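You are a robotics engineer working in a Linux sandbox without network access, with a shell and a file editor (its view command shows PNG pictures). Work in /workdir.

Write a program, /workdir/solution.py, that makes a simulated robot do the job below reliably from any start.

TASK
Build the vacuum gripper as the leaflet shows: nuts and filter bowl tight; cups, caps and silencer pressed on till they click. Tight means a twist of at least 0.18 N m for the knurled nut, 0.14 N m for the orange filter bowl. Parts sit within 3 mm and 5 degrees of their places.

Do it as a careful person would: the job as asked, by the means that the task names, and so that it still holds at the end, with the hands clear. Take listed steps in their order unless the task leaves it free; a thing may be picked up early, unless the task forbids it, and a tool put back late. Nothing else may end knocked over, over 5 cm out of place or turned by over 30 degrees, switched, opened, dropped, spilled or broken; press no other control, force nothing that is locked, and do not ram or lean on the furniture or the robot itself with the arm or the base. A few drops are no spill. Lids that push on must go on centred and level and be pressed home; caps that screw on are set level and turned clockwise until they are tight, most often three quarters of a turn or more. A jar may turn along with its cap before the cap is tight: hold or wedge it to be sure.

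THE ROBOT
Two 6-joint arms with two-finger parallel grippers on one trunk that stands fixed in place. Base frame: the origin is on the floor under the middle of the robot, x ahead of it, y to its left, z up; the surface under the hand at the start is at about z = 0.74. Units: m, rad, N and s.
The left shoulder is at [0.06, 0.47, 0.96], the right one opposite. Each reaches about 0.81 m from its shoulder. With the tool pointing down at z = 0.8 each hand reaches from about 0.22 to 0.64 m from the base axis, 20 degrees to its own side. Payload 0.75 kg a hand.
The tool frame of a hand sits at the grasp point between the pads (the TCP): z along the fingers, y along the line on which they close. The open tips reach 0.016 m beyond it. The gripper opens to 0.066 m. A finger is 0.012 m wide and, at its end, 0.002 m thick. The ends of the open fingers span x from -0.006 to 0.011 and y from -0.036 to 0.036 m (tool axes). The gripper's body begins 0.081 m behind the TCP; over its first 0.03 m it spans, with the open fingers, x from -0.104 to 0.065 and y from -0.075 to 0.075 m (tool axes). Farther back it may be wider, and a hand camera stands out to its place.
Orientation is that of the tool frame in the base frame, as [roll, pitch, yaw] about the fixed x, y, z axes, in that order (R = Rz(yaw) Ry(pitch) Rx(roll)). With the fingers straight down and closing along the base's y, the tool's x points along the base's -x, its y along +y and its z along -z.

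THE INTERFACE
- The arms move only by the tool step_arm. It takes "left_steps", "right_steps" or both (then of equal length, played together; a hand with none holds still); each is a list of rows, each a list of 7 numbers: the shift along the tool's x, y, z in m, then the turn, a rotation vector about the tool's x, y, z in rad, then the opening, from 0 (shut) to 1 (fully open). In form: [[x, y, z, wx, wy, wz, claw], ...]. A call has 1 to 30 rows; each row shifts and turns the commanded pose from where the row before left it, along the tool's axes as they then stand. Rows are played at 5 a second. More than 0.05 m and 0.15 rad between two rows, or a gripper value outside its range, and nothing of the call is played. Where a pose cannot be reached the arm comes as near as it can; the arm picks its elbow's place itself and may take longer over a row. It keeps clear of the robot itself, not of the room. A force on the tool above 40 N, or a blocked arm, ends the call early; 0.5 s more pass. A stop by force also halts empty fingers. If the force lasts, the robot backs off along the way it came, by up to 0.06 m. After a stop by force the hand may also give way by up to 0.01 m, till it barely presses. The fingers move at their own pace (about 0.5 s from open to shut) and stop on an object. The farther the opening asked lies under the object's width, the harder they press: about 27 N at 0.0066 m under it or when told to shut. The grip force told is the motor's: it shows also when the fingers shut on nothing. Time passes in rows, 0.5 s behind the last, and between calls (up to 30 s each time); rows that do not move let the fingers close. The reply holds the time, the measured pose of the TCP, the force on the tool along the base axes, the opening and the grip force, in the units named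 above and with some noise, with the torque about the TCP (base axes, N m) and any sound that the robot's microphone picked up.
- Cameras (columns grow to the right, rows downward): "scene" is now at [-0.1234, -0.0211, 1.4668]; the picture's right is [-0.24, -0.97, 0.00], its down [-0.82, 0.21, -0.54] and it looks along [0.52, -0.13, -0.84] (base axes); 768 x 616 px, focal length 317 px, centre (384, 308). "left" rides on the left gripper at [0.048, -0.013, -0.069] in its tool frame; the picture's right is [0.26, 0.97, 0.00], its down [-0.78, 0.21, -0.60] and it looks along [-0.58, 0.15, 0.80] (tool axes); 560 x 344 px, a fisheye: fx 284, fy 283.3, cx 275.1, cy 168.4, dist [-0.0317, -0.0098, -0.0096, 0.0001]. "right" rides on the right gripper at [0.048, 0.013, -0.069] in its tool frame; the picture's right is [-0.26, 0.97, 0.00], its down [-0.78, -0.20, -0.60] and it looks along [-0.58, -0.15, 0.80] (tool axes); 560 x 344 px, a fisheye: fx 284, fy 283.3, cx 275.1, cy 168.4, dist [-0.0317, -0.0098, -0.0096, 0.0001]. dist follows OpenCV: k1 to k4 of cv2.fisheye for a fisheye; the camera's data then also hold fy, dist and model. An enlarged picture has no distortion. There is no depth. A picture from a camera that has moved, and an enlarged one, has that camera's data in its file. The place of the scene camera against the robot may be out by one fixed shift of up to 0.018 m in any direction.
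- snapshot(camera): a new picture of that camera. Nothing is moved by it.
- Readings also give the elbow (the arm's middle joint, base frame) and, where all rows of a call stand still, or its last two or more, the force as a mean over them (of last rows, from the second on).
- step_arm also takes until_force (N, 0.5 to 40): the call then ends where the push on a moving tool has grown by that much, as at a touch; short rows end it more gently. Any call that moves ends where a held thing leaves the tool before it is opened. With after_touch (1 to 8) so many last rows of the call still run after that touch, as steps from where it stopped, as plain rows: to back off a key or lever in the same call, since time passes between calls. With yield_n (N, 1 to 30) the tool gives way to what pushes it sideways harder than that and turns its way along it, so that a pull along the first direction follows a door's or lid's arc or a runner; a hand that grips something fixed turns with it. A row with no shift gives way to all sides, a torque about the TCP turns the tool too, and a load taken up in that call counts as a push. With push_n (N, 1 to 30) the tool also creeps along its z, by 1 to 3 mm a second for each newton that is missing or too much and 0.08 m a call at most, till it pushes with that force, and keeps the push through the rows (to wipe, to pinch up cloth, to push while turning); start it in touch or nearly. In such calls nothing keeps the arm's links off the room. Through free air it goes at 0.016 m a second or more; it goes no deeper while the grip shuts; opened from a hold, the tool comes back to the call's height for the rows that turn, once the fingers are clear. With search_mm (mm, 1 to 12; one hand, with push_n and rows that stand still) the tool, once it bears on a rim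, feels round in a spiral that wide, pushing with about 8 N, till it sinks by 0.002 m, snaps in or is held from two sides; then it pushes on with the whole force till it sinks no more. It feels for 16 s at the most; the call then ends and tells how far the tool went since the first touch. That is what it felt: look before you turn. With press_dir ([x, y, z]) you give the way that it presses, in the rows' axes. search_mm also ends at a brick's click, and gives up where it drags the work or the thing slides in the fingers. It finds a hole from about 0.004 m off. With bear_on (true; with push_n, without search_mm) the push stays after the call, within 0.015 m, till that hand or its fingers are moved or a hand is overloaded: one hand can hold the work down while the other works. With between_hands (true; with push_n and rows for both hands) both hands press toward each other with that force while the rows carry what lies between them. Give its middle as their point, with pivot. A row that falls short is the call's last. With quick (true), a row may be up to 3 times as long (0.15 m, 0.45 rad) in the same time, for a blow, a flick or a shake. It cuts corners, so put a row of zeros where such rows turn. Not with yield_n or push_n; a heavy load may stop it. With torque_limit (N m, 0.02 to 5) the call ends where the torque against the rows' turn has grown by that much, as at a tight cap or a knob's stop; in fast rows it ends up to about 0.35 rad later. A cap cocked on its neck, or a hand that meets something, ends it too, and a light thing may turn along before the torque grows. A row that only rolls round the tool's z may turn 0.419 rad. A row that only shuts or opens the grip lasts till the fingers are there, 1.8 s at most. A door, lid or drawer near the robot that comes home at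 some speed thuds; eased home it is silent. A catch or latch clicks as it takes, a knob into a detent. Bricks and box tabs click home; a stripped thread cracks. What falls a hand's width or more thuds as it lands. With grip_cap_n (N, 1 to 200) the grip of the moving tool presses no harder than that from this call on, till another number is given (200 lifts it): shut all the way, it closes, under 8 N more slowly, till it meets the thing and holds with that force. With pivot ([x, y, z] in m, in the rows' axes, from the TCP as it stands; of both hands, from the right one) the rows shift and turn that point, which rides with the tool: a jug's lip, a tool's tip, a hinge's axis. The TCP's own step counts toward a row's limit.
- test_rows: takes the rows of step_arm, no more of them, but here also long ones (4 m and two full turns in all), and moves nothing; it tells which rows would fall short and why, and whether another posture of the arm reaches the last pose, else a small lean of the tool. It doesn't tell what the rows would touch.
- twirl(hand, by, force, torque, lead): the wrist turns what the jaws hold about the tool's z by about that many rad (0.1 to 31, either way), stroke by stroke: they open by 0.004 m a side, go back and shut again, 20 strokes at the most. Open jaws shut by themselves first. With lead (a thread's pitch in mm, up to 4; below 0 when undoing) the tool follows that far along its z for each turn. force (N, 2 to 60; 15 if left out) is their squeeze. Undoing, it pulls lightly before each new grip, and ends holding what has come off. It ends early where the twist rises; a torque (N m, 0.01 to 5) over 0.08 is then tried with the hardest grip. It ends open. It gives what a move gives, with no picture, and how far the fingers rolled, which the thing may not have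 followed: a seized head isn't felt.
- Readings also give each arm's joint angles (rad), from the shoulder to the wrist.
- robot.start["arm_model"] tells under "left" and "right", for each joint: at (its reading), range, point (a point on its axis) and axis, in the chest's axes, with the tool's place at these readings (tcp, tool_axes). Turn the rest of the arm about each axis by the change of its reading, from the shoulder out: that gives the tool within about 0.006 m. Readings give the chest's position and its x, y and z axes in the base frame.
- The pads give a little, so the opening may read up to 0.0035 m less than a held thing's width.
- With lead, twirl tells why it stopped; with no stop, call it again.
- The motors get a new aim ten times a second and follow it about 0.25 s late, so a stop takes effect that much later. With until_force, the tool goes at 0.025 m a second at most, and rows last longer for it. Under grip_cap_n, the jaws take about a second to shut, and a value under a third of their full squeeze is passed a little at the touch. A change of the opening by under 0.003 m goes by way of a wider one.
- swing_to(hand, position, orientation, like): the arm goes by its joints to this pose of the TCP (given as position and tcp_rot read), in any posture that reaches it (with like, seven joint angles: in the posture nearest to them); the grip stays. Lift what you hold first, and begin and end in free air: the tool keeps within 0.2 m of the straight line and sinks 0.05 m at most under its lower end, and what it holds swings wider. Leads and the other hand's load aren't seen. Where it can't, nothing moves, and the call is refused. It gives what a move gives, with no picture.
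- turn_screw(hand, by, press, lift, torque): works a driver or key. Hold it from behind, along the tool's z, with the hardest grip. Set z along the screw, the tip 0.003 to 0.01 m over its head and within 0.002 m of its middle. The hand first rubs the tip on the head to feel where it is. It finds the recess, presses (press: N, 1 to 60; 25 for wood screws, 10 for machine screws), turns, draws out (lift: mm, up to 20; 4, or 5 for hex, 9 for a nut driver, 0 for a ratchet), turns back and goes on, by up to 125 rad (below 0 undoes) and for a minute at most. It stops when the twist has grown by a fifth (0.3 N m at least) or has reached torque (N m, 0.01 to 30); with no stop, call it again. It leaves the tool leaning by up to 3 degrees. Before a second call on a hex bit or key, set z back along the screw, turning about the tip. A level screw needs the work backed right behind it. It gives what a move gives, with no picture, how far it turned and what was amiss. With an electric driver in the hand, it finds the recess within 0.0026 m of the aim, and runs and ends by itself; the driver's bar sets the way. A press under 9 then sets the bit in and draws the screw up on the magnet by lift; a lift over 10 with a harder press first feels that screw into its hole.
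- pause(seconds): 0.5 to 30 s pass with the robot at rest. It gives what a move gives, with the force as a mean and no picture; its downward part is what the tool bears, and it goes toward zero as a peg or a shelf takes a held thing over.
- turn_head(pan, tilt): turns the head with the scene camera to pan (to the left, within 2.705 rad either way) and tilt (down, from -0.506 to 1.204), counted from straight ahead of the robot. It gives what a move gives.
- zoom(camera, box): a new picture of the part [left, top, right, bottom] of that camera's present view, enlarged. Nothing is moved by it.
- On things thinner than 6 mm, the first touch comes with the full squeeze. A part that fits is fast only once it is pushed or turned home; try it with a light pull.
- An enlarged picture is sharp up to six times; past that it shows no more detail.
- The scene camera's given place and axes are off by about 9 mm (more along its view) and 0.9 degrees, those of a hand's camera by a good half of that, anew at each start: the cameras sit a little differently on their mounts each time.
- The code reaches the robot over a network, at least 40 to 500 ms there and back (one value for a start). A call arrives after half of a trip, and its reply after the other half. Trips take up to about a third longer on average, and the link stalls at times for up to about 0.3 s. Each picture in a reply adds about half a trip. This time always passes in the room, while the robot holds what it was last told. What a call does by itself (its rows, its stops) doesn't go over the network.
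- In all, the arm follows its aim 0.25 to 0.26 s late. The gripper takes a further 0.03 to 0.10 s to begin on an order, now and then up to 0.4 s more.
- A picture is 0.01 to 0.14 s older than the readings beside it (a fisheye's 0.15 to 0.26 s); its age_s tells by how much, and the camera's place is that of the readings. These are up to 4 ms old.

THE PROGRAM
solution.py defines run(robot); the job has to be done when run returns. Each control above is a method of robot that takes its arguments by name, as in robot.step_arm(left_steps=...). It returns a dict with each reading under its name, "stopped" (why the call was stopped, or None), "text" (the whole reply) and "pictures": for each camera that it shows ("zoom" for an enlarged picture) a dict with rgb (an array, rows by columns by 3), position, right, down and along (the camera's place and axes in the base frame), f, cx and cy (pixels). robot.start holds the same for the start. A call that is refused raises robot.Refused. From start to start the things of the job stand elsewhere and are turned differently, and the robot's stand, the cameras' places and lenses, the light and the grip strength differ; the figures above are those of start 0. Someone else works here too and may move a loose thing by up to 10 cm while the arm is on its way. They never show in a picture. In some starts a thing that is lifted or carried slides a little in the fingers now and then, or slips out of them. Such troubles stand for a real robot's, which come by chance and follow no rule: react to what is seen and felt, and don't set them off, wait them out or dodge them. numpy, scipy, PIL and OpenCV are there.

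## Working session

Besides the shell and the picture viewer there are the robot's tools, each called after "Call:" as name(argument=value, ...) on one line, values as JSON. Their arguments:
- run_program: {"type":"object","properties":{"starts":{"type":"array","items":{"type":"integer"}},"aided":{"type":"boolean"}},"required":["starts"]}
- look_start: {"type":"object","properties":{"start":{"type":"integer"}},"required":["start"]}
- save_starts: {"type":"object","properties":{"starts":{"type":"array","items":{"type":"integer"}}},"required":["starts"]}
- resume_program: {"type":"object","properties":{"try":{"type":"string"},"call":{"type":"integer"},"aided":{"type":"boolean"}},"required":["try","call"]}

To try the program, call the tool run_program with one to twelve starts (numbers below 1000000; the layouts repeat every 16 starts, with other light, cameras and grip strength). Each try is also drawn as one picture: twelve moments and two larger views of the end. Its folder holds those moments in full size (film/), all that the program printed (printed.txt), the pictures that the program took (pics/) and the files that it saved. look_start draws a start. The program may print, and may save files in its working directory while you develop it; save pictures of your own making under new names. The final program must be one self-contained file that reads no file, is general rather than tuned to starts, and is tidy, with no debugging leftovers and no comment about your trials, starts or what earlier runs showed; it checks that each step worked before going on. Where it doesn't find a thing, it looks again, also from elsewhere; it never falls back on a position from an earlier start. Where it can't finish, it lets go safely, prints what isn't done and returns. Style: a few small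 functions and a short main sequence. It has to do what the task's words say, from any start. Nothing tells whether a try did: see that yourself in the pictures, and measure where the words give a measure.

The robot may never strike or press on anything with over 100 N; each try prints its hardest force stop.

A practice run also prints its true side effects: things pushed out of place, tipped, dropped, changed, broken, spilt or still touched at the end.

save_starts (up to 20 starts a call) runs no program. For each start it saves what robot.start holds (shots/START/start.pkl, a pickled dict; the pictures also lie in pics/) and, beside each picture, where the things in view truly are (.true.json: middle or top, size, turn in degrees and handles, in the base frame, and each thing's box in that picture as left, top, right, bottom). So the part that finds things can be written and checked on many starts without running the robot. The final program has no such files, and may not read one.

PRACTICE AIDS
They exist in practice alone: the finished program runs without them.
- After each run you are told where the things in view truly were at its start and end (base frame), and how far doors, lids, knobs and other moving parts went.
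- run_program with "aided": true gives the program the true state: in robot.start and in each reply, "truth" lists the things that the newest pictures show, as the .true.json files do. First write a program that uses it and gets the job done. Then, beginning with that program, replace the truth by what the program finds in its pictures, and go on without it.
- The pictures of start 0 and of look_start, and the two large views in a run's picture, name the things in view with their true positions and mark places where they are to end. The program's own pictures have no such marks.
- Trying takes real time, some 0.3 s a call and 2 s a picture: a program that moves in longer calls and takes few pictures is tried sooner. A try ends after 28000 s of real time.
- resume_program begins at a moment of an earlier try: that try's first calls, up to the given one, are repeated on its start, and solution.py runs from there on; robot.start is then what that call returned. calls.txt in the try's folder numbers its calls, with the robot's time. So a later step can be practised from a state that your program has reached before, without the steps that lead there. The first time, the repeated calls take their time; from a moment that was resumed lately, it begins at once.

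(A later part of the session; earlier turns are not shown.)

```bash
cd /workdir; cat dev/arm.py dev/bench.py
```

```text
from sight import *

# ---------------------------------------------------------------- the arms

JOINTS = [0, 1, 3, 4, 5, 6]
SAFE_HEIGHT, WIDE_OPEN = 0.885, 0.066
DECK_FRONT, DECK_TOP = 0.195, 0.835
MIDDLE = frame(None, [0.5, 0, PLATE_TOP])
DRAG = np.array([0.0022, 0.0145, 0.005, 0.002, 0.002, 0.002])


class Trouble(Exception):
    """A step did not go as it should."""


def tool_axes(heading, tilt, roll=0.0):
    """Fingers down, then tipped forward by `tilt` toward `heading`; the camera is on the side of the shoulder."""
    return about(2, heading) @ about(1, np.pi - tilt) @ about(2, roll)


class Chain:
    """An arm as waist, dip of the upper arm, bend of the elbow, and roll, pitch and roll of the wrist."""

    def __init__(self, model, chest):
        points = np.array([*model["point"], model["tcp"]])[[1, 3, 5, 7]] + chest
        self.shoulder, self.links = points[0], np.linalg.norm(np.diff(points, axis=0), axis=1)
        self.signs = np.where([1, 0, 0, 1, 0, 1], np.sign(model["axis"][0][2]), 1)
        at = np.array(model["at"])[JOINTS] * self.signs
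        self.zero = at - self.joints(frame(np.transpose(model["tool_axes"]), points[3]), at[3])
        self.zero[3:] = 0
        self.low, self.high = np.array(model["range"])[JOINTS].T - self.zero
        self.least = np.where(np.arange(6) == 2, 0.3, self.low + 0.01)

    def pose(self, q):
        upper = about(2, q[0]) @ about(1, q[1])
        fore = upper @ about(1, q[2])
        R = fore @ about(0, q[3]) @ about(1, q[4]) @ about(0, q[5]) @ about(1, np.pi / 2)
        return frame(R, self.shoulder + self.links @ [upper[:, 0], fore[:, 0], R[:, 2]])

    def joints(self, T, roll=0.0):
        """The joints for one pose or many, with the forearm rolled less than a quarter turn from `roll`."""
        a, b, c = self.links
        x, y, z = np.moveaxis(T[..., :3, 3] - c * T[..., :3, 2] - self.shoulder, -1, 0)
        bend = np.arccos(np.clip((x * x + y * y + z * z - a * a - b * b) / (2 * a * b), -1, 1))
        waist, dip = np.arctan2(y, x), -np.arctan2(z, np.hypot(x, y)) - np.arctan2(b * np.sin(bend), a + b * np.cos(bend))
        W = about(1, -dip - bend) @ about(2, -waist) @ T[..., :3, :3] @ about(1, -np.pi / 2)
        s = np.where(np.cos(np.arctan2(W[..., 1, 0], -W[..., 2, 0]) - roll) > 0, 1, -1)
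        return np.stack([waist, dip, bend, np.arctan2(s * W[..., 1, 0], -s * W[..., 2, 0]),
                         s * np.arccos(np.clip(W[..., 0, 0], -1, 1)), np.arctan2(s * W[..., 0, 1], s * W[..., 0, 2])], -1)


class Arm:
    """One arm with its camera. Poses are those of the real fingers in the bench's frame: the arm learns how they
    differ from its readings (a shift of its foot, an offset in each joint, a shift of the hand) from the plate."""

    def __init__(self, robot, side):
        self.robot, self.side, self.sounds, self.front = robot, side, "", 0.5
        self.load = self.held = self.last_view = None
        self.trace = []  # dev
        self.chain = Chain(robot.start["arm_model"][side], robot.start["chest position"])
        self.errors = np.r_[np.zeros(12), 0.0033, 0, -0.001, np.zeros(3)]
        self.doubt = np.diag(np.r_[0.02, 0.02, 0.008, 0.005, 0.005, 0.02, 0.01, 0.01, 0.01, 0.04, 0.04, 0.03,
                                   [0.002] * 3, [0.008] * 3] ** 2)
        self.note(robot.start)
        self.aim, self.sag, self.opening = self.q, np.array([0, -0.021, -0.009, 0, 0, 0]), WIDE_OPEN
        self.lens = View(robot.start["pictures"][side])
        self.mount = inv(self.hand) @ self.lens.T
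        outward = np.sign(self.chain.shoulder[1])
        self.shell = hand_points(WIDE_OPEN, -outward)[0]
        self.parking = frame(tool_axes(0.4 * outward, 0), [0.3, 0.58 * outward, 1.02])

    def note(self, reply):
        axes = Rotation.from_euler("xyz", reply[self.side + "_tcp_rot"]).as_matrix()
        roll = reply[self.side + "_joint angles"][4] * self.chain.signs[3]
        self.q = self.chain.joints(frame(axes, reply[self.side + "_position"]), roll)
        self.width = reply[self.side + "_gripper_width"]
        self.force, self.torque = reply[self.side + "_contact_force"], reply[self.side + "_ft_torque"]
        self.sounds += " ".join(line for line in reply["text"].splitlines() if "heard" in line)

    @staticmethod
    def foot(errors):
        return nudge(MIDDLE, errors[:6]) @ inv(MIDDLE)

    def hand_at(self, q, errors=None):
        errors = self.errors if errors is None else errors
        return self.foot(errors) @ self.chain.pose(q + errors[6:12]) @ nudge(np.eye(4), errors[12:])

    def joints_for(self, hand, roll=0.0):
        tool = inv(self.foot(self.errors)) @ hand @ inv(nudge(np.eye(4), self.errors[12:]))
        return self.chain.joints(tool, roll) - self.errors[6:12]

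    @property
    def hand(self):
        return self.hand_at(self.q)

    @property
    def eye(self):
        return self.hand @ self.mount

    @property
    def shoulder(self):
        return apply(self.foot(self.errors), self.chain.shoulder)

    @property
    def clicked(self):
        return self.sounds.rfind("snap") > self.sounds.rfind("pop")

    def holds(self, kind):
        return abs(self.width - kind.width + 0.0015) < 0.004

    def strain(self, hands):
        """How awkward each pose is for the arm: 0 at ease, 1 at the edge of what it can hold well."""
        q = self.joints_for(hands)
        spare = np.minimum(self.chain.high - q, q - self.chain.low) / [0.3, 0.1, 0.3, 0.3, 0.3, 0.3]
        bend, roll, pitch = np.moveaxis(q[..., 2:5], -1, 0)
        strains = [1.4 - spare.min(-1), (0.75 - bend) / 0.27, (abs(roll) - 0.6) / 0.7, (0.7 - pitch) / 0.35]
        return np.max(strains, axis=0).clip(0)

    def within_reach(self, hand, front=np.inf):
        """The pose, drawn back toward the shoulder as far as the reach requires, and till it is short of x = front."""
        wrist = apply(hand, [0, 0, -self.chain.links[2]]) - self.shoulder
        out = unit(wrist * [1, 1, 0])
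        return shifted(hand, -out * max(0, wrist @ out - np.sqrt(0.588 ** 2 - wrist[2] ** 2), (hand[0, 3] - front) / abs(out[0])))

    def under_deck(self, hands):
        """How far each pose would have to rise for the hand to be well clear of the robot's deck."""
        shell = np.c_[self.shell, np.ones(len(self.shell))].T
        x, z = np.moveaxis((inv(self.foot(self.errors)) @ hands)[..., [0, 2], :] @ shell, -2, 0)
        return np.where(x < DECK_FRONT + 0.015, DECK_TOP + 0.015 - z, 0).max(-1, initial=0)

    def raised(self, hand, height=SAFE_HEIGHT):
        hand = self.within_reach(shifted(hand, UP * max(0, height - hand[2, 3])))
        return shifted(hand, UP * self.under_deck(hand))

    def miss(self, hand):
        return gap(self.hand, hand)

    def learn(self, plate, seen, doubt):
        """Take in that the camera sees the plate at the pose `seen`, with that covariance."""
        def surprise(errors):
            return gap(inv(self.hand_at(self.q, errors) @ self.mount) @ plate, seen)

        self.doubt += np.diag(np.r_[3e-4, 3e-4, 1e-4, 0, 0, 1e-3, [4e-4] * 3, [1.5e-3] * 3, np.zeros(6)] ** 2)
        noise = doubt + np.diag(np.r_[[1.5e-4] * 3, [1.5e-3] * 3] ** 2)
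        errors = self.errors
        for _ in range(3):
            left = surprise(errors)
            J = np.column_stack([left - surprise(errors + e) for e in 1e-5 * np.eye(18)]) / 1e-5
            gain = self.doubt @ J.T @ np.linalg.inv(J @ self.doubt @ J.T + noise)
            errors = self.errors + gain @ (left + J @ (errors - self.errors))
        self.errors, self.doubt = errors, self.doubt - gain @ J @ self.doubt

    def swing(self, hand):
        """Go by the joints to the pose, if there is such a way. After it the motors' aim is exactly known."""
        aim = self.joints_for(hand) + self.sag
        T, like = self.chain.pose(aim), np.insert((aim + self.chain.zero) * self.chain.signs, 2, 0)
        with contextlib.suppress(self.robot.Refused):
            self.note(self.robot.swing_to(hand=self.side, position=T[:3, 3].tolist(), like=like.tolist(),
                                          orientation=Rotation.from_matrix(T[:3, :3]).as_euler("xyz").tolist()))
            self.aim = aim

    def play(self, aims, pace=0.2, **options):
        """Send the motors through these joint aims on straight lines."""
        rows, T, turn = [], self.chain.pose(self.aim), 0.42 if options.get("quick") else 0.14
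        for q in aims:
            start, way = T, gap(T, self.chain.pose(q))
            n = int(max(np.linalg.norm(way[:3]) / (0.2 * pace), np.linalg.norm(way[3:]) / turn)) + 1
            for i in range(1, n + 1):
                row = inv(T) @ nudge(start, way * i / n)
                rows.append([*row[:3, 3].tolist(), *rotvec(row[:3, :3]).tolist(), float(min(1, self.opening / WIDE_OPEN))])
                T = T @ row
        for i in range(0, len(rows), 30):
            reply = self.robot.step_arm(**{self.side + "_steps": rows[i:i + 30]}, **options)
            self.note(reply)
            if reply["stopped"] or "out of reach" in reply["text"]:
                self.aim = self.q
                raise Trouble(reply["stopped"] or "a pose was out of reach")
        self.aim = aims[-1]

    def move(self, *hands, **options):
        """Go through these poses, allowing for the sag of the joints and for the friction that drags on them."""
        aims, q = [], self.q
        for hand in hands:
            start, q = q, self.joints_for(hand, q[3])
            lag = self.sag + DRAG * np.clip((q - start) / 0.001, -1, 1)
            aims += [q + lag] if aims else [start + lag, q + lag]
        self.play(np.clip(aims, self.chain.least, self.chain.high - 0.01), **options)

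    def allow(self, hand, share):
        """Put this share of what the joints are short of the pose down to their sag."""
        self.sag = np.clip(self.sag + share * (self.joints_for(hand, self.q[3]) - self.q), -0.07, 0.07)

    def lift(self, by, pace=0.1):
        self.move(self.raised(self.hand, self.hand[2, 3] + by), pace=pace)

    def travel(self, goal):
        """Up, across and down to the goal, keeping short of what stands behind the mat."""
        up, down = self.raised(self.hand), self.raised(goal)
        start, end = self.joints_for(up), self.joints_for(down)
        across = np.linspace(start, end, int(np.abs(end - start).max() / 0.15) + 2)
        across = [self.within_reach(self.raised(self.hand_at(q)), self.front) for q in across] if len(across) > 2 else []
        self.move(self.raised(self.hand, min(SAFE_HEIGHT, self.hand[2, 3] + 0.04)), up, *across, down, goal)
        self.allow(goal, 0.7)

    def park(self):
        if distance(self.hand[:3, 3], self.parking[:3, 3]) > 0.07:
            self.travel(self.parking)
            self.swing(self.parking)

    def settle(self, hand, within):
        for _ in range(6):
            if np.linalg.norm(self.miss(hand)[:3] * [1, 1, 0.4]) < within:
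                break
            self.move(hand, pace=0.05)
            self.allow(hand, 0.6)
            self.trace.append(self.miss(hand))  # dev

    def lower(self, hand, step, push=0.005):
        """Creep straight down to the pose, till a click, or till something holds the hand `push` above where it is sent.

        Gives the height that is left."""
        level = left = -self.miss(hand)[2]
        while left > 0.0007 and left - level < push + 0.005 * (self.force[2] < 7) and not self.clicked:
            level = min(level, left) - np.clip(left, 0.001, step)
            self.move(shifted(hand, level * UP), pace=0.04)
            left = -self.miss(hand)[2]
            self.allow(shifted(hand, max(left, level) * UP), 0.5 if left - level < 0.005 else 0)
            self.trace.append(np.r_[self.miss(hand)[:3], level, self.force[2] / 1000])  # dev
        return left

    def grip(self, opening):
        self.opening = opening
        self.play([self.aim])

    def snapshot(self):
        self.play([self.aim])
        return View(self.robot.snapshot(camera=self.side)["pictures"][self.side])

    def zoom(self, middle, size):
        self.play([self.aim])
        u, v = np.clip(middle, size / 2, np.array(self.lens.rgb.shape[1::-1]) - size / 2)
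        box = [float(x) for x in (u - size / 2, v - size / 2, u + size / 2, v + size / 2)]
        return View(self.robot.zoom(camera=self.side, box=box)["pictures"]["zoom"])

    def close_up(self, p, radius):
        p = apply(inv(self.eye), p)
        return self.zoom(self.lens.project(p), min(330, 2 * self.lens.f[0] * radius / np.linalg.norm(p)))

    def sees(self, P):
        """Which points, in the camera's axes, are not behind the fingers."""
        return past_fingers(apply(self.mount, P), self.mount[:3, 3], self.width)

    def sees_past_load(self, P):
        if self.load is None:
            return self.sees(P)
        eye = inv(self.held) @ self.mount
        return self.sees(P) & ~self.load.kind.solid.hides(apply(eye, P), eye[:3, 3])
from arm import *

# ---------------------------------------------------------------- what is on the bench

TURNS = np.arange(0, 2 * np.pi, np.pi / 24)
CELL = 0.004
MAP = np.arange(0.15, 0.95, CELL), np.arange(-0.8, 0.8, CELL)
TIGHT_SPOT = 20


class Part:
    """A part at its pose; `slack` is how far it has yet to be screwed down, and `fast` that it needs no more turning."""

    def __init__(self, kind, pose):
        self.kind, self.pose, self.slack, self.fast = kind, pose, kind.thread, not kind.twist

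    @property
    def middle(self):
        return apply(self.pose, self.kind.solid.middle)

    def post(self):
        """The upright cylinder that holds the part: x, y, radius, top."""
        solid, cos = self.kind.solid, abs(self.pose[2, 2])
        sin = np.sqrt(max(0, 1 - cos ** 2))
        return [*self.middle[:2], min(solid.reach, solid.radius + sin * solid.high / 2),
                self.middle[2] + cos * solid.high / 2 + sin * solid.radius]


def resting(kind, tilt, heading, spot):
    """The pose of a part that rests at this tilt with its middle over the spot."""
    R = about(2, heading) @ about(1, tilt)
    r, z = kind.solid.profile.T
    return frame(R, spot - R @ kind.solid.middle * [1, 1, 0] - UP * (z * np.cos(tilt) - r * np.sin(tilt)).min())


class Bench:
    """The plate, the parts and the room between them. `eye` is the pose of the scene camera, `misses` are places where a
    part was sought in vain, `tried` is the pose last chosen for a hand, and `snags` are such poses that led to trouble."""

    def __init__(self, robot):
        self.robot, self.arms = robot, [Arm(robot, side) for side in ("left", "right")]
        self.plate = self.eye = self.overview = self.clearance = None
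        self.loose, self.fitted, self.misses, self.snags, self.tried = [], [], [], [], np.eye(4)

    def empty_seats(self, kind):
        taken = [part.pose[:3, 3] for part in self.fitted if part.kind is kind]
        return [self.plate @ frame(None, p) for p in kind.seats if all(distance(apply(self.plate, p), q) > 0.02 for q in taken)]

    def lacks(self, kind):
        return len(self.empty_seats(kind)) > sum(part.kind is kind for part in self.loose)

    def enter(self, part, clicked=False):
        """Count the part as fitted if it is down on a seat of its kind, else as loose."""
        kind, play = part.kind, 0.002 + 0.08 * part.kind.rim
        for seat in self.empty_seats(kind):
            *aside, height = part.pose[:3, 3] - seat[:3, 3]
            down = clicked if kind.clicks else -play < height < kind.thread + play
            if down and np.hypot(*aside) < 0.003 + 0.005 * clicked and part.pose[2, 2] > 0.99 - 0.02 * clicked:
                part.pose = seat
                return self.fitted.append(part)
        self.loose.append(part)

    def solids(self, but=None):
        """The shapes on the plate, each with its place in the plate's frame."""
        return FITTINGS + [(part.kind.solid, apply(inv(self.plate) @ part.pose, UP * max(0, part.slack)))
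                           for part in self.fitted if part is not but]

    def in_sight(self, eye, free, but=None):
        """A test for points in a camera's axes: whether they are `free` and nothing on the plate hides them."""
        T, tall = inv(self.plate) @ eye, [(solid, p) for solid, p in self.solids(but) if solid.high > MM]
        return lambda P: free(P) & ~np.any([solid.hides(apply(T, P) - p, T[:3, 3] - p) for solid, p in tall], axis=0)

    def off_mat(self, P):
        return (np.abs(apply(inv(self.plate), P)[..., :2] - MAT_MIDDLE) - MAT_HALF).max(-1)

    def off_plate(self, P):
        """How far each point is from the plate and from the blocks that hold its corners."""
        beyond = np.abs(apply(inv(self.plate), P)[..., :2]) - PLATE_HALF
        return beyond.max(-1) - np.where(beyond.min(-1) > -0.036, 0.01, 0.003)

    def floor(self, P):
        return np.where(self.off_plate(P) < 0, PLATE_TOP, np.where(self.off_mat(P) < 0.002, MAT_TOP, TABLE_TOP))

    def off_clutter(self, P):
        """How far each point is from the big things that stand behind and beside the mat."""
        i, j = (np.clip(np.round((P[..., k] - axis[0]) / CELL).astype(int), 0, len(axis) - 1) for k, axis in enumerate(MAP))
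        return self.clearance[i, j]

    def posts(self, but=None):
        """Everything that stands up, as upright cylinders: x, y, radius, top."""
        posts = [[*apply(self.plate, p)[:2], solid.radius, PLATE_TOP + solid.high] for solid, p in FITTINGS if solid.high > MM]
        posts += [[*apply(self.plate, [x, y, 0])[:2], radius, MAT_TOP + high] for x, y, radius, high in PEGS]
        return np.array(posts + [part.post() for part in self.loose + self.fitted if part is not but])

    def room(self, hands, points, margins, but=None):
        """For each pose of the hand, by how much its points keep more than their margins from everything."""
        P = points @ hands[:, :3, :3].transpose(0, 2, 1) + hands[:, None, :3, 3]
        room = np.minimum(0.02, (self.off_clutter(P) + 0.1 * (P[..., 2] - TABLE_TOP) - margins).min(1, initial=1))
        n, p = np.nonzero(P[..., 2] < 0.84)
        P, margins = P[n, p], margins[p]
        np.minimum.at(room, n, P[:, 2] - self.floor(P) - margins)
        for x, y, radius, top in self.posts(but):
            near = np.nonzero(np.abs(P[:, 1] - y) < radius + 0.03)[0]
            beside = np.hypot(P[near, 0] - x, P[near, 1] - y) - radius - 0.002
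            np.minimum.at(room, n[near], np.maximum(beside, P[near, 2] - top) - margins[near])
        return room

    def cost(self, arm, hands, width, but=None):
        """How unhandy each pose is: over TIGHT_SPOT where the arm or the hand only just manage, infinite beyond that."""
        flat = hands.reshape(-1, 4, 4)
        strain = np.maximum(arm.strain(flat), arm.strain(shifted(flat, 0.035 * UP)))
        able, cost = (strain < 1.25) & (flat[:, 2, 2] < -0.42), np.full(len(flat), np.inf)
        able[able] = arm.under_deck(flat[able]) == 0
        room = self.room(flat[able], *hand_points(width, np.sign(arm.mount[1, 3])), but)
        tight = (strain[able] > 1) | (flat[able, 2, 2] > -0.5) | (room < 0)
        cramp = np.where(room > -0.003, 2 * np.exp(-room.clip(-1, 1) / 0.003), np.inf)
        cost[able] = strain[able] ** 2 + cramp + TIGHT_SPOT * tight
        for snag in self.snags:
            cost += 3 * (distance(flat[:, :3, 3], snag[:3, 3]) < 0.03) * (likeness(flat, snag) > 2.7)
        return cost.reshape(hands.shape[:-2])
```

```bash
cd /workdir; cat dev/survey.py dev/plan.py
```

```text
from bench import *

# ---------------------------------------------------------------- finding the parts


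def ahead(P):
    return P[:, 2] > 0


def mosaic(robot, overview, corners, scale=5):
    """The scene camera's view of these points, pieced together from enlarged pictures."""
    size = np.array(overview.rgb.shape[1::-1])
    uv = np.clip(overview.project(corners), 0, size - 1)
    low, high, tile = uv.min(0), uv.max(0), size / scale
    view = copy.copy(overview)
    view.f, view.c, view.smooth = scale * overview.f, scale * (overview.c - low), {}
    view.rgb = np.zeros((*(scale * (high - low))[::-1].astype(int), 3), np.float32)
    for corner in grid(*(np.linspace(a, max(a, b - t), int((b - a) / (t - 2)) + 1) for a, b, t in zip(low, high, tile))):
        part = View(robot.zoom(camera="scene", box=np.r_[corner, corner + tile].tolist())["pictures"]["zoom"])
        samples = grid(*(np.arange(4, n - 4, 8.0) for n in size))
        gain = overview.colours(overview.project(part.rays(samples))).mean(0) / part.colours(samples).mean(0)
        k = view.f / part.f
        cv2.warpAffine(np.float32(part.rgb * gain), np.column_stack([np.diag(k), view.c - k * part.c]), view.rgb.shape[1::-1],
                       view.rgb, borderMode=cv2.BORDER_TRANSPARENT)
    return view


def hues(rgb):
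    r, g, b = np.moveaxis(np.log(rgb + 4.0), -1, 0)
    return np.stack([r - g, b - g, g - np.log(MAT_COLOUR[1] + 4)], -1)


def map_clutter(bench):
    """For each cell of the table, how far it is from anything big that stands behind or beside the mat."""
    cells = grid(*MAP, [0]).reshape(len(MAP[0]), -1, 3)
    seen, off_mat = hues(top_view(bench.overview, bench.eye, TABLE_TOP, *MAP)), bench.off_mat(cells)
    table = np.median(seen[(off_mat > 0.015) & (off_mat < 0.04)], axis=0)
    other = np.linalg.norm((seen - table) / [0.08, 0.08, 0.22], axis=2) > 1
    big = np.uint8(other & (off_mat > 0.015) & (cells[..., 0] > bench.plate[0, 3] - 0.18))
    for operation, size in ((cv2.MORPH_CLOSE, 3), (cv2.MORPH_CLOSE, 11), (cv2.MORPH_OPEN, 17)):
        big = cv2.morphologyEx(big, operation, np.ones((size, size)))
    return cv2.distanceTransform(1 - big, cv2.DIST_L2, 5) * CELL


def oddness(bench, part):
    """How unusual it is for a loose part to lie like this: tipped over, off the mat, or not on what is under it."""
    cos, floor = part.pose[2, 2], bench.floor(part.middle)
    lowest = part.pose[2, 3] + (part.kind.solid.profile @ [-np.sqrt(max(0, 1 - cos ** 2)), cos]).min()
    propped = 0.3 < abs(cos) < 0.995 and floor != TABLE_TOP and part.kind is not CUP
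    return (0.08 * sum([cos < 0.995, cos < -0.3, propped]) + 0.15 * sum([floor == PLATE_TOP, abs(lowest - floor) > 0.004])
            + 0.03 * (floor == TABLE_TOP) + 8 * max(0, bench.off_mat(part.middle)) ** 2)


def fit_part(view, eye, kind, pose, span, free):
    """The part as it fits the picture best, sought up to `span` aside of this pose, and the share of its edges found."""
    to_eye = inv(eye)
    offsets = steps(span, max(0.0006, span / 12, 1.5 * distance(pose[:3, 3], eye[:3, 3]) / view.f[0]))
    moves = shifts_in(to_eye[:3, :3], offsets, offsets, [0])
    doubt = doubt_in(to_eye[:3, :3], [0.003, 0.003, 0.0015], [0.01 if abs(pose[2, 2]) > 0.995 else 0.12] * 3)
    seen, share, _ = seek_shape(view, kind.solid.edges, to_eye @ pose, moves, doubt, free)
    pose = eye @ seen
    if kind.either_way and pose[:3, 2] @ [0.3, 0, 1] < 0:
        pose = pose @ frame(about(0, np.pi), 2 * kind.solid.middle)
    return Part(kind, pose), share


def fit_on_seat(view, eye, kind, seat, free):
    """The part as it fits the picture best at any height over the seat, and the share of its edges found."""
    to_eye = inv(eye)
    moves = shifts_in(to_eye[:3, :3], [0], [0], steps(0.002, 0.0005))
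    doubt = doubt_in(to_eye[:3, :3], [0.0004, 0.0004, 0.0015], [0.01] * 3)
    fits = [seek_shape(view, kind.solid.edges, to_eye @ shifted(seat, height * UP), moves, doubt, free)
            for height in np.arange(0, kind.rim + 0.002, 0.004)]
    seen, share, _ = max(fits, key=lambda fit: fit[1])
    return Part(kind, eye @ seen), share


def ways_to_lie(bench, kind, start, ray, tilts):
    """The poses in which a part that is seen from `start` along the ray may rest on the plate, the mat or the table."""
    poses = []
    for floor, tilt in grid([PLATE_TOP, MAT_TOP, TABLE_TOP], [tilt for tilt in tilts if tilt < 2 or not kind.either_way]):
        spot = start + ray * (Part(kind, resting(kind, tilt, 0, floor * UP)).middle[2] - start[2]) / ray[2]
        if floor in bench.floor(spot + grid([-0.008, 0.008], [-0.008, 0.008], [0])):
            poses += [resting(kind, tilt, heading, np.r_[spot[:2], floor]) for heading in (TURNS[::3] if tilt % np.pi else [0])]
    return poses


def make_out(bench, view, eye, kind, ray, span, sure, free, guesses=()):
    """The part on this ray and the share of its edges found; short of the share `sure`, tilted poses are tried too."""
    def merit(fit):
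        edges = kind.solid.edges((inv(fit[0].pose) @ eye)[:3, 3], MM)[0]
        return np.sqrt(len(edges)) * (fit[1] - 0.2 - oddness(bench, fit[0]))

    fits = [fit_part(view, eye, kind, pose, span, free) for pose in guesses]
    for tilts in ([0, np.pi], [0.38, 0.84, 1.48, 2.5]):
        fits += [fit_part(view, eye, kind, pose, span, free) for pose in ways_to_lie(bench, kind, eye[:3, 3], ray, tilts)]
        part, share = max(fits, key=merit, default=(None, 0.0))
        if share > sure:
            break
    return part, share


def covered(view, T, P):
    """The pixels within the outline of these points of the frame T."""
    outline = cv2.convexHull(np.int32(view.project(apply(T, P))))
    return cv2.fillConvexPoly(np.zeros(view.rgb.shape[:2], np.uint8), outline, 1) > 0


def standing_out(bench, view, eye, free, scale):
    """The picture's hues, and how much each pixel differs from the ground about it and is none of the bench's own."""
    T, sheet = inv(eye) @ bench.plate, grid(steps(1, 0.25), steps(1, 0.25), [1])
    mat = apply(T, grid(steps(0.36, 0.02), MAT_MIDDLE[1] + steps(0.12, 0.02), [MAT_TOP - PLATE_TOP]))
    mat = view.project(mat[view.holds(view.project(mat)) & free(mat)])
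    rgb = cv2.GaussianBlur(view.rgb, (0, 0), 1) * np.float32(MAT_COLOUR / np.median(view.colours(mat), axis=0))
    top = covered(view, T, sheet * [*PLATE_HALF, 0])
    nest = covered(view, T, np.vstack([sheet * [*PLATE_HALF + 0.011, z] for z in (-0.018, -0.004)]))
    ground = np.where(nest[..., None], MAT_COLOUR, rgb)
    ground = cv2.medianBlur(np.uint8(np.clip(ground / 2, 0, 255)), 2 * int(0.04 * scale) + 1) * 2.0
    ground[top] = np.median(rgb[top], axis=0) if top.any() else 0
    seen = hues(rgb)
    odd = np.clip(np.linalg.norm((seen - hues(ground)) / [0.1, 0.1, 0.12], axis=2) - 0.6, 0, 1)
    posts = [(solid.radius, p, solid.high) for solid, p in bench.solids()]
    posts += [(radius, [x, y, MAT_TOP - PLATE_TOP], high) for x, y, radius, high in PEGS]
    for radius, p, high in posts:
        odd[covered(view, T, np.vstack([p + about(2, TURNS) @ [radius, 0, z] for z in (0, high)]))] = 0
    odd[(nest & ~top | covered(view, T, LABEL)) & (np.abs(seen[..., :2]).max(2) < 0.13)] = 0
    return seen, odd


def spots(kind, seen, odd, scale):
    """The middles of the patches that are like this kind in colour and size, the clearest first, and how clear each is."""
    beyond = np.maximum(kind.colour[:, 0] - seen, seen - kind.colour[:, 1]) / [0.08, 0.08, 0.15]
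    like = cv2.resize(np.float32(odd * np.clip(1 - beyond.max(2), 0, 1)), None, fx=0.5, fy=0.5, interpolation=cv2.INTER_AREA)
    size = 0.2 * kind.solid.reach * scale
    peaks = cv2.GaussianBlur(like, (0, 0), size) - 1.5 * cv2.GaussianBlur(like, (0, 0), 3 * size)
    v, u = np.nonzero((peaks == cv2.dilate(peaks, np.ones((4 * int(size) + 1,) * 2))) & (peaks > 0.1))
    return sorted(zip(peaks[v, u], 2 * np.column_stack([u, v]) + 0.5), key=lambda spot: -spot[0])


def candidates(bench, view, eye, kind, patches, free, scale):
    """Possible parts of this kind, each with its merit: on a seat that should be empty, or lying about."""
    found, seats = [], bench.empty_seats(kind)
    for seat in seats:
        column = view.project(apply(inv(eye) @ seat, kind.solid.middle + np.outer(np.linspace(0, kind.rim, 9), UP)))
        if any(distance(column, uv).min() < 15 + 8 * MM * scale for _, uv in patches):
            fits = [fit_on_seat(view, eye, kind, seat, bench.in_sight(eye, free))]
            for heading in TURNS[::6] if fits[0][1] < 0.75 else []:
                cocked = fits[0][0].pose @ frame(about(2, heading) @ about(1, 0.25))
                fits.append(fit_part(view, eye, kind, cocked, 0.004, bench.in_sight(eye, free)))
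            part, share = max(fits, key=lambda fit: fit[1] + 0.15 * (fit is fits[0]))
            found.append((1.5 * share, part))
            part.dbg = ('seat', [round(float(f[1]), 2) for f in fits])  # dev
    for contrast, uv in patches[:len(seats) + 8]:
        if sum(merit > 1.15 for merit, _ in found) >= len(seats):
            break
        ray = eye[:3, :3] @ view.rays(uv)
        if free(view.rays(uv)[None] * 0.3)[0] and bench.off_clutter(eye[:3, 3] + ray * (0.755 - eye[2, 3]) / ray[2]) > 0:
            part, share = make_out(bench, view, eye, kind, ray, 0.5 * kind.solid.reach, 0.68, free)
            if share:
                missed = sum(distance(part.middle, miss) < 0.015 for miss in bench.misses)
                found.append((contrast + share - oddness(bench, part) - 0.2 * missed, part))
                part.dbg = (round(float(contrast), 2), round(float(share), 2))  # dev
    return found


def find_parts(bench, view, eye, free):
    """Enter the parts that are still lacking and that the picture shows."""
    scale = view.f[0] * -eye[2, 2] / (eye[2, 3] - MAT_TOP)
    seen, odd = standing_out(bench, view, eye, free, scale)
    found = [one for kind in filter(bench.lacks, KINDS)
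             for one in candidates(bench, view, eye, kind, spots(kind, seen, odd, scale), free, scale)]
    bench.dbg = found  # dev
    for merit, part in sorted(found, key=lambda one: -one[0]):
        apart = (distance(part.middle, other.middle) > 0.7 * (part.kind.solid.reach + other.kind.solid.reach)
                 for other in bench.loose)
        if merit > 0.7 and bench.lacks(part.kind) and all(apart):
            bench.enter(part)
from survey import *

# ---------------------------------------------------------------- choosing holds

LEANS = steps(2.4, 0.1)
JAW_ROOM, TURNING_ROOM = 0.014, 0.018


def hold_costs(bench, arm, part, leans=LEANS, jaw_room=JAW_ROOM):
    """The hand's poses round the part, by the lean of the fingers to its axis and their turn about it, and their costs."""
    R, width = tool_axes(TURNS, np.array(leans)[:, None]), part.kind.width + jaw_room
    hands = part.pose @ frame(R, UP * part.kind.hold - PAD * R[..., 2])
    tips = np.einsum("...ij,pj->...pi", hands[..., :3, :], grid([-0.005, 0.005], [-width / 2, width / 2], [0.0163], [1]))
    lift = np.clip((bench.floor(tips) + 0.0015 - tips[..., 2]).max(-1), 0, 0.004)
    hands[..., 2, 3] += lift
    return hands, bench.cost(arm, hands, width, part) + 2 * (1 + hands[..., 2, 2]) + 6 * hands[..., 2, 1] ** 2 + 300 * lift


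def lean_costs(bench, part, jaw_room=JAW_ROOM):
    """For each arm and lean, the cost of the handiest hold on the part."""
    return np.array([hold_costs(bench, arm, part, LEANS, jaw_room)[1].min(1) for arm in bench.arms])


def best_hold(bench, arm, part, lean, near=None):
    hands, cost = hold_costs(bench, arm, part, [lean])
    if near is not None:
        cost = cost + 3 - likeness(hands, near)
    if not np.isfinite(cost.min()):
        raise Trouble(f"there is no hold on the {part.kind.name}")
    bench.tried = hands[0, cost.argmin()]
    return bench.tried


def free_spots(bench, kind):
    """Clear places on the mat: one handy for both arms, and one for each."""
    places = apply(bench.plate, grid(steps(0.36, 0.01), MAT_MIDDLE[1] + steps(0.12, 0.01), [MAT_TOP - PLATE_TOP]))
    posts = bench.posts()
    clear = np.minimum((distance(places[:, None, :2], posts[:, :2]) - posts[:, 2]).min(1), bench.off_plate(places))
    crowded = 8 * np.maximum(0, 0.055 + kind.solid.radius - clear)
    left, right = (distance(places[:, :2], arm.shoulder[:2]) for arm in bench.arms)
    return [places[(crowded + off).argmin()] for off in (np.maximum(left, right), abs(left - 0.46), abs(right - 0.46))]


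def next_move(bench, parts, goals):
    """Of the handiest way to bring one of the parts to one of the goals, the first move: part, arm, lean and where to."""
    kind, poses = parts[0].kind, list(goals)
    here = np.array([lean_costs(bench, part) for part in parts])
    costs = [lean_costs(bench, Part(kind, goal), 0.008) for goal in goals]
    for tilt, headings, good_enough in ((0, [], 5), (0, [0], TIGHT_SPOT), (np.pi / 2, TURNS[::4], np.inf)):
        stops = [resting(kind, tilt, heading, spot) for spot in free_spots(bench, kind) for heading in headings]
        poses, costs = poses + stops, costs + [lean_costs(bench, Part(kind, stop)) for stop in stops]
        onward = np.where(np.arange(len(poses)) < len(goals), 0, np.inf)
        between = (np.array(costs)[:, None] + costs).min((2, 3)) + 3
        for _ in range(3):
            onward = np.minimum(onward, (between + onward).min(1))
        total = here[:, None] + costs + onward[:, None, None]
        if total.min() < good_enough:
            part, place, arm, lean = np.unravel_index(total.argmin(), total.shape)
            bench.last_cost = total.min()  # dev
            return parts[part], bench.arms[arm], LEANS[lean], poses[place]
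    raise Trouble(f"neither hand can bring the {kind.name} to its place")


def hand_for(bench, arm, pose, near=None):
    """The handiest pose of the hand that puts its load at this pose, turned any way about its own axis."""
    hands = pose @ frame(about(2, np.arange(0, 2 * np.pi, 0.03))) @ inv(arm.held)
    cost = bench.cost(arm, hands, arm.load.kind.width + 0.008) + 6 * hands[:, 2, 1] ** 2
    if near is not None:
        cost += 100 * (3 - likeness(hands, near))
    if not np.isfinite(cost.min()):
        raise Trouble(f"the {arm.load.kind.name} sits badly in the hand")
    bench.tried = hands[cost.argmin()]
    return bench.tried


def turning_arc(bench, part):
    """The arm, and the poses of its hand, for the handiest clockwise stroke round a part on its thread."""
    options = []
    for arm in bench.arms:
        hands, cost = hold_costs(bench, arm, part, steps(1.0, 0.1), TURNING_ROOM)
        for length in range(4, 26, 2):
            arcs = (np.arange(len(TURNS))[:, None] - np.arange(length)) % len(TURNS)
            total = cost[:, arcs].mean(2) + 16 / length
            lean, start = np.unravel_index(total.argmin(), total.shape)
            options.append((total.min(), arm, hands[lean, arcs[start]]))
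    total, arm, arc = min(options, key=lambda option: option[0])
    if not np.isfinite(total):
        raise Trouble(f"neither hand can turn the {part.kind.name}")
    bench.tried = arc[len(arc) // 2]
    return arm, arc


def viewpoint(bench, arm, p, turn, tilt, roll, away):
    """A pose of the hand, as near these angles as is handy, from which its camera sees p just beyond the fingertips."""
    angles = grid(turn + steps(0.4, 0.2), tilt + steps(0.4, 0.1), [roll])
    R = tool_axes(np.arctan2(*(p - arm.shoulder)[1::-1]) + angles[:, 0], angles[:, 1], roll)
    hands = frame(R, p - R @ apply(arm.mount, away * unit([0, -0.24, 1])))
    cost = bench.cost(arm, shifted(hands, -0.03 * UP), WIDE_OPEN) + 10 * ((angles - [turn, tilt, roll]) ** 2).sum(1)
    return hands[cost.argmin()] if cost.min() < TIGHT_SPOT else None
```

```bash
cd /workdir; cat dev/look.py; cat dev/parts_db.py; cat dev/base.py; cat dev/wrapper.py.txt; cat dev/build.py
```

```text
from plan import *

def log(*a): pass  # dev
def show(*a): pass  # dev
def truth(*a): return ''  # dev
def traced(arm): return ''  # dev
def checkpoint(*a): pass  # dev
def keep(*a): pass  # dev
# ---------------------------------------------------------------- looking

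PLATE_VIEWS = [(0, 0.4, 0, 0.24), (0.6, 0.5, 0.5, 0.21), (-0.6, 0.5, -0.5, 0.21), (0, 0.2, 1.5, 0.19), (0, 0.2, -1.5, 0.19),
               (0, 0.7, 0, 0.2)]


def give_way_to(bench, arm):
    for other in bench.arms:
        if other is not arm:
            other.park()


def find_fingers(arm):
    """Find how the camera sits on the hand."""
    for roll in (0, 0.8, -0.8, 1.6):
        arm.swing(arm.parking @ frame(about(2, roll)))
        arm.grip(0.04)
        mount, share = fit_fingers(arm.zoom((275, 172), 330), arm.width, arm.mount)
        log('fingers', share, mount[:3, 3] * 1000)  # dev
        if share > 0.7:
            arm.mount, arm.opening = mount, WIDE_OPEN
            return arm.park()
    raise Trouble(f"the {arm.side} camera does not show its fingers")


def find_bench(bench):
    """Find the plate, which sets the bench's frame, and the big things round the mat."""
    for pan, tilt in ((0, 0.9), (0.2, 0.8), (-0.2, 1.0), (0, 0.7)):
        bench.robot.turn_head(pan=pan, tilt=tilt)
        bench.overview = View(bench.robot.snapshot(camera="scene")["pictures"]["scene"])
        guess = find_plate(bench.overview)
        middle, half = bench.overview.project(guess[:3, 3]), np.array(bench.overview.rgb.shape[1::-1]) / 12
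        view = View(bench.robot.zoom(camera="scene", box=np.r_[middle - half, middle + half].tolist())["pictures"]["zoom"])
        seen, share, _ = seek_plate(view, guess, FITTINGS, 0.015, 0.025)
        log('plate', share, (view.T @ seen)[:3, 3])  # dev
        if share > 0.6:
            plate = view.T @ seen
            bench.plate = frame(about(2, np.arctan2(plate[1, 0], plate[0, 0])), [*plate[:2, 3], PLATE_TOP])
            bench.eye = bench.plate @ inv(seen)
            bench.clearance = map_clutter(bench)
            return
    raise Trouble("the plate is not to be seen")


def look_at_plate(bench, arm, off=0.0):
    """Take a picture, and learn from the plate in it where the hand is; the guess may be `off` by this angle."""
    view, guess, solids = arm.snapshot(), inv(arm.eye) @ bench.plate, bench.solids()
    seen, share, doubt = fit_edges(view, lambda eye: plate_edges(eye, 0.0012, solids), guess, [6, 5, 4, 3, 2, 1.5, 1, 1],
                                   [0.005] * 3 + [0.03] * 3, arm.sees_past_load)
    if off or share < 0.5:
        seen, share, doubt = seek_plate(view, guess, solids, max(off, 0.03), max(off, 0.03) / 5, arm.sees_past_load)
    x = gap(arm.hand, bench.plate @ inv(seen) @ inv(arm.mount)); log('  plate view', round(share, 2), x[:3] * 1000, np.degrees(x[3:]))  # dev
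    show(view, 'plate', plate_edges(inv(seen)[:3, 3], 0.002, solids)[0], seen, guess)  # dev
    if share > 0.5:
        arm.learn(bench.plate, seen, 3 * doubt)
    return view, share > 0.5


def calibrate(bench):
    """Let each arm learn where its fingers really are, by looking at the plate from several sides."""
    near, far = sorted(bench.arms, key=lambda arm: distance(arm.shoulder, bench.plate[:3, 3]))
    for arm in (near, far):
        arm.errors[:3], arm.front, views = near.errors[:3], bench.plate[0, 3] + 0.05, 0
        for wish in 2 * PLATE_VIEWS:
            hand = viewpoint(bench, arm, bench.plate[:3, 3], *wish)
            if hand is not None and views < 6:
                arm.travel(hand)
                views += look_at_plate(bench, arm, 0.05 if views else 0.15)[1]
        log('cal', views, arm.errors * 1000)  # dev
        arm.park()
        if views < 3:
            raise Trouble(f"the {arm.side} camera does not show the plate")


def follow_plate(bench, view):
    """Keep the bench's frame on the plate, should the scene camera show that the mat has slid."""
    to_eye, offsets = inv(bench.eye), steps(0.012, 0.001)
    seen, share, _ = seek_shape(view, lambda eye, step: plate_edges(eye, step, bench.solids()), to_eye @ bench.plate,
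                                shifts_in(to_eye[:3, :3], offsets, offsets, [0]),
                                doubt_in(to_eye[:3, :3], [0.003, 0.003, 1e-4], [1e-3, 1e-3, 0.01]), ahead)
    slide = bench.plate @ inv(bench.eye @ seen)
    log('  plate slid', round(share, 2), gap(bench.plate, bench.eye @ seen) * 1000)  # dev
    if share > 0.4 and distance(apply(slide, bench.plate[:3, 3]), bench.plate[:3, 3]) > 0.001:
        bench.eye = slide @ bench.eye
        for arm in bench.arms:
            arm.errors[:6] = gap(MIDDLE, slide @ arm.foot(arm.errors) @ MIDDLE)


def take_stock(bench):
    """See what is fitted and what lies about: with the scene camera, and with the hands for what that does not show."""
    view = mosaic(bench.robot, bench.overview, apply(inv(bench.eye) @ bench.plate, grid([-0.52, 0.52], [-0.25, 0.26], [-0.02])))
    follow_plate(bench, view)
    keep(bench, view)  # dev
    for part in list(bench.fitted):
        on_top = max((other for other in bench.fitted if distance(other.pose[:2, 3], part.pose[:2, 3]) < 0.01),
                     key=lambda other: KINDS.index(other.kind))
        share = fit_on_seat(view, bench.eye, part.kind, part.pose, bench.in_sight(bench.eye, ahead, part))[1]
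        log('  fitted', part.kind.name, part is on_top, round(share, 2))  # dev
        if part is on_top and share < 0.22:
            bench.fitted.remove(part)
    bench.loose = []
    find_parts(bench, view, bench.eye, ahead)
    show(view, 'stock', np.vstack([np.zeros((1, 3))] + [apply(p.pose, p.kind.solid.edges((inv(p.pose) @ bench.eye)[:3, 3], MM)[0]) for p in bench.loose + bench.fitted]), inv(bench.eye), inv(bench.eye))  # dev
    log('stock', len(bench.fitted), len(bench.loose), [(p.kind.name, getattr(p, 'dbg', 0), round(p.pose[2, 2], 2)) for p in bench.loose if p.pose[2, 2] < .99 or getattr(p, 'dbg', [0])[0] == 'seat' or sum(getattr(p, 'dbg', [0])) < 1.1])  # dev
    for x in (0.0, -0.25, 0.25, -0.1, 0.1, -0.4, 0.4):
        place = apply(bench.plate, [x, 0, 0])
        arm = min(bench.arms, key=lambda arm: distance(arm.shoulder, place))
        hand = viewpoint(bench, arm, place, 0, 0.1, 0, 0.22)
        if hand is not None and any(map(bench.lacks, KINDS)):
            give_way_to(bench, arm)
            arm.travel(hand)
            find_parts(bench, arm.snapshot(), arm.eye, arm.sees)
            log('  sweep', x, len(bench.loose))  # dev


def look_at_part(bench, arm, part):
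    """Find the part near where it should be, however it lies."""
    view = arm.close_up(part.middle, part.kind.solid.reach + 0.016)
    seen, share = make_out(bench, view, arm.eye, part.kind, unit(part.middle - arm.eye[:3, 3]), 0.012, 0.7,
                           bench.in_sight(arm.eye, arm.sees), [part.pose])
    log('  part view', round(share, 2), (seen.middle - part.middle) * 1000, part.pose[:3, 2], seen.pose[:3, 2], truth(bench, seen))  # dev
    show(view, 'part', part.kind.solid.edges((inv(seen.pose) @ arm.eye)[:3, 3], MM)[0], inv(arm.eye) @ seen.pose, inv(arm.eye) @ seen.pose)  # dev
    if share < 0.45:
        bench.misses.append(part.middle)
        raise Trouble(f"the {part.kind.name} is not where it was")
    part.pose = seen.pose


def look_at_seat(bench, arm, kind, seat):
    """The part as it sits over its seat."""
    look_at_plate(bench, arm)
    view = arm.close_up(apply(seat, kind.solid.middle + UP * kind.rim / 2), kind.solid.reach + kind.rim / 2 + 0.005)
    others = copy.copy(bench)
    others.fitted = [part for part in bench.fitted if part.pose is not seat]
    part, share = fit_on_seat(view, arm.eye, kind, seat, others.in_sight(arm.eye, arm.sees))
    log('  seat view', round(share, 2), (part.pose[:3, 3] - seat[:3, 3]) * 1000, truth(bench, part))  # dev
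    show(view, 'seat', kind.solid.edges((inv(part.pose) @ arm.eye)[:3, 3], MM)[0], inv(arm.eye) @ part.pose, inv(arm.eye) @ seat)  # dev
    if share < 0.4:
        raise Trouble(f"the {kind.name} is not on its seat")
    return part


def has_slid(arm, view):
    """Whether the edges of the part in the hand have moved since it was last found there."""
    T = inv(arm.mount) @ arm.held
    P, D = arm.load.kind.solid.edges(inv(T)[:3, 3], MM)
    P, D = apply(T, P), D @ T[:3, :3].T
    uv, normals = edge_normals(view, P[arm.sees(P)], D[arm.sees(P)])
    (then, sure_then), (now, sure_now) = (nearest_edges(v, uv, normals, 2.5) for v in (arm.last_view, view))
    log('  moved', round(np.average(abs(now - then) > 1, weights=sure_then * sure_now + 1e-6), 2))  # dev
    return np.average(abs(now - then) > 1, weights=sure_then * sure_now + 1e-6) > 0.4


def look_at_load(arm, view):
    """Find how the part sits between the fingers; a shift or a turn is believed only if it fits clearly better."""
    if not arm.holds(arm.load.kind):
        raise Trouble(f"the {arm.load.kind.name} is not in the hand")
    if arm.last_view is not None and not has_slid(arm, view):
        return
    guess, pads, merits, fits = inv(arm.mount) @ arm.held, inv(arm.mount) @ frame(None, UP * PAD), [], []
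    wobble = 0.05 if arm.load.kind in (BOWL, CUP) else 0.003
    for shift, turn, odds in ((0, 0, 0), (0.009, 0, 0.15), (0.009, 0.3, 0.25)):
        slips = grid(steps(shift * 2 / 3, 0.00075), steps(shift, 0.00075), steps(turn, 0.075))
        moves = pads @ frame(about(1, slips[:, 2]), slips[:, [0, 0, 1]] * [1, 0, 1]) @ inv(pads)
        doubt = doubt_in(pads[:3, :3], [7e-4 + shift / 7, 3e-4, 6e-4 + shift / 7], [wobble, wobble + turn / 30, 0.003],
                         pads[:3, 3] - guess[:3, 3])
        seen, share, _ = seek_shape(view, arm.load.kind.solid.edges, guess, moves, doubt, arm.sees)
        merits.append(share - odds)
        fits.append(arm.mount @ seen)
    x = gap(arm.held, fits[np.argmax(merits)]); log('  load view', np.array(merits), x[:3] * 1000, np.degrees(x[3:]))  # dev
    seen = inv(arm.mount) @ fits[np.argmax(merits)]; show(view, 'load', arm.load.kind.solid.edges(inv(seen)[:3, 3], MM)[0], seen, guess)  # dev
    arm.held, arm.last_view = fits[np.argmax(merits)], view
"""Collect the close looks at parts of earlier runs: (name, kind index, bench checkpoint, picture, eye)."""
import sys,os,re,glob,json,pickle
sys.path.insert(0,'/workdir/dev'); os.makedirs('/tmp/t_start0',exist_ok=True); os.chdir('/tmp/t_start0')
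import base,du,look
from job import *
class R: start=None; Refused=Exception
base.SPY.append(base.Spy(R))
S=pickle.load(open(glob.glob('/workdir/shots/*/start.pkl')[0],'rb'))
NOM={s:inv(frame(Rotation.from_euler('xyz',S[s+'_tcp_rot']).as_matrix(),S[s+'_position']))@View(S['pictures'][s]).T for s in ('left','right')}
def view_of(f):
    pic=json.load(open(f[:-4]+'.json')); pic['rgb']=cv2.imread(f)[...,::-1]; return View(pic)
def pose_arm(arm,view):
    arm.q=arm.chain.joints(view.T@inv(NOM[arm.side])); return arm.eye
if __name__=='__main__':
    db=[]
    for run in sorted(glob.glob('/workdir/runs/0[23][1-9]_start*')):
        if not re.search(sys.argv[1],run): continue
        L=open(run+'/log.txt').read().split('\n'); ovs=sorted(glob.glob(run+'/ov/*_part.jpg')); cps=sorted(f for f in glob.glob(run+'/cp/*.pkl') if 'stock' not in f)
        zs={f:cv2.resize(cv2.imread(f),(56,56),interpolation=cv2.INTER_AREA)*1.0 for f in glob.glob(run+'/pics/*_zoom.png')}
        plans=[(m,L[i+1:i+4]) for i,l in enumerate(L) if (m:=re.match(r'(\d+) \d+ (.*) (left|right) (\S+) (final|relay) \[(.*?)\]',l))]
        for ov in ovs:
            n=int(os.path.basename(ov)[:4]); m,nxt=[p for p in plans if int(p[0][1])<n][-1]
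            ref=cv2.resize(cv2.imread(ov),(56,56),interpolation=cv2.INTER_AREA)*1.0
            f=min(zs,key=lambda f:abs(zs[f]-ref).mean()); pv=[x for x in nxt if 'part view' in x]
            if abs(zs[f]-ref).mean()>8 or not pv or not cps: continue
            cp=([c for c in cps if int(os.path.basename(c)[:4])<=n] or cps[:1])[-1]
            db.append((os.path.basename(run)+':%d'%n,m[2],m[3],cp,f,np.array(m[6].split(),float),pv[0]))
    pickle.dump(db,open(sys.argv[2],'wb')); print(len(db))
"""Dev harness: logs, overlays, checkpoints."""
import job, look
from job import *
import pickle,time,os,glob,du,traceback
LOG=open('log.txt','w'); os.makedirs('ov',exist_ok=True); os.makedirs('cp',exist_ok=True); SPY=[]
def log(*a): print(*a,file=LOG,flush=True)
def show(view,name,P,T,T0):
    k=1 if name=='stock' else 2
    du.save(f'ov/{SPY[0].n:04d}_{name}.jpg',du.dots(du.dots(view.rgb,view.project(apply(T0,P)),(255,255,0),k),(view.project(apply(T,P))+.5)*k-.5,(255,0,255)))
def traced(arm):
    t=' '.join('('+' '.join(f'{v*1000:.1f}' if i<4 else f'{v*1000:.0f}' for i,v in enumerate(x[:3] if len(x)==6 else x))+')' for x in arm.trace); arm.trace.clear(); return t
TP=pickle.load(open('/workdir/dev/trueplates.pkl','rb')); TP[8]=frame(about(2,-np.pi/2),[0.485,-0.07,PLATE_TOP])
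START=int(''.join(c for c in os.getcwd().split('start')[-1].split('_')[0] if c.isdigit()) or 0)
def truth(b,part):
    c=[t for t in b.robot.truth or [] if t['name'].split()[-1]==part.kind.name.split()[-1]]
    if not c: return ''
    P=TP[START%16]; mine=apply(inv(b.plate),part.middle)
    t=min(c,key=lambda t:np.linalg.norm(apply(inv(P),t['centre'])-mine)); p=apply(inv(P),t['centre'])
    return f"| true foot {p*1000-[0,0,part.kind.solid.high*500]} err {(mine-p)*1000} tilt {t['tilt']} yaw {t['yaw']}"
class Pk(pickle.Pickler):
    def persistent_id(s,o): return 'robot' if isinstance(o,Spy) else KINDS.index(o) if isinstance(o,Kind) else None
class Un(pickle.Unpickler):
    def persistent_load(s,i): return SPY[0] if i=='robot' else KINDS[i]
View.__getstate__=lambda s:{**s.__dict__,'smooth':{},'rgb':np.uint8(np.clip(s.rgb,0,255))}
View.__setstate__=lambda s,d:s.__dict__.update(d,rgb=np.float32(d['rgb']))
def checkpoint(b,name):
    b.overview.smooth={}; b.dbg=None
    Pk(open(f'cp/{b.robot.n:04d}_{name.split()[-1]}.pkl','wb')).dump(b)
def keep(b,view):
    v=copy.copy(view); v.smooth={}; v.rgb=np.uint8(np.clip(v.rgb,0,255)); b.overview.smooth={}; b.dbg=None
    Pk(open(f'cp/{b.robot.n:04d}_stock.pkl','wb')).dump((b,v))
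for m in (job,look): m.log,m.show,m.truth,m.traced,m.checkpoint,m.keep=log,show,truth,traced,checkpoint,keep
np.set_printoptions(precision=2,suppress=True,linewidth=200,legacy='1.25')
class Spy:
    def __init__(s,robot): s.robot=robot; s.start=robot.start; s.Refused=robot.Refused; s.n=0; s.truth=None; s.clock=0; SPY.append(s)
    def __getattr__(s,name):
        def call(**kw):
            try: r=getattr(s.robot,name)(**kw)
            except s.Refused as e: s.n+=1; log('   # REFUSED',s.n,name,e); raise
            s.n+=1; s.clock=r.get('clock',s.clock)
            if r.get('truth'): s.truth=r['truth']['things'] if isinstance(r['truth'],dict) else r['truth']
            lines=[l for l in r['text'].split('\n') if l.strip() and not any(l.startswith(k) for k in ('left_','right_','clock','chest','head pan','left joints','right joints','stopped in','stops so far'))]
            if 'heard' in r['text'] or name not in ('snapshot','zoom') and (r.get('stopped') or lines): log('   #',s.n,name,{k:v for k,v in kw.items() if not isinstance(v,list) and k!='hand'},(r.get('stopped') or '')[:300],'|',' '.join(lines)[:400])
            return r
        return call
def resume(robot,path):
    robot=Spy(robot); robot.n=int(os.path.basename(path)[:4]); return load(path)
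def load(path):
    r=Un(open(path,'rb')).load(); b=r[0] if isinstance(r,tuple) else r
    b.__dict__.setdefault('snags',[]); b.__dict__.setdefault('tried',np.eye(4))
    for a in b.arms: a.shell=hand_points(WIDE_OPEN,np.sign(a.mount[1,3]))[0]
    return r
import sys
sys.path.insert(0, '/workdir/dev')
import base, job
def run(robot):
    job.run(base.Spy(robot))
"""Concatenate the dev modules into one file."""
import re,sys
DOC='''"""Builds the vacuum gripper of the leaflet: filter cartridge, bowl, spacers, nuts, caps, silencer and cups, in that order.

The plate sets the frame of the job. Each arm learns its own errors by looking at the plate; the parts are found by
fitting their turned shapes to the edges in the pictures."""

'''
out=DOC
for m in 'geo model sight arm bench survey plan look job'.split():
    lines=[l for l in open(f'/workdir/dev/{m}.py').read().split('\n') if not l.rstrip().endswith('# dev') and not re.match(r'from (geo|model|sight|arm|bench|survey|plan|look) import',l)]
    out+='\n'.join(lines).strip('\n')+'\n\n\n'
out=re.sub(r'\n{4,}','\n\n\n',out).rstrip('\n')+'\n'
open(sys.argv[1] if len(sys.argv)>1 else '/workdir/built.py','w').write(out)
print(len(out.split('\n')),'lines; longest',max(map(len,out.split('\n'))))
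```

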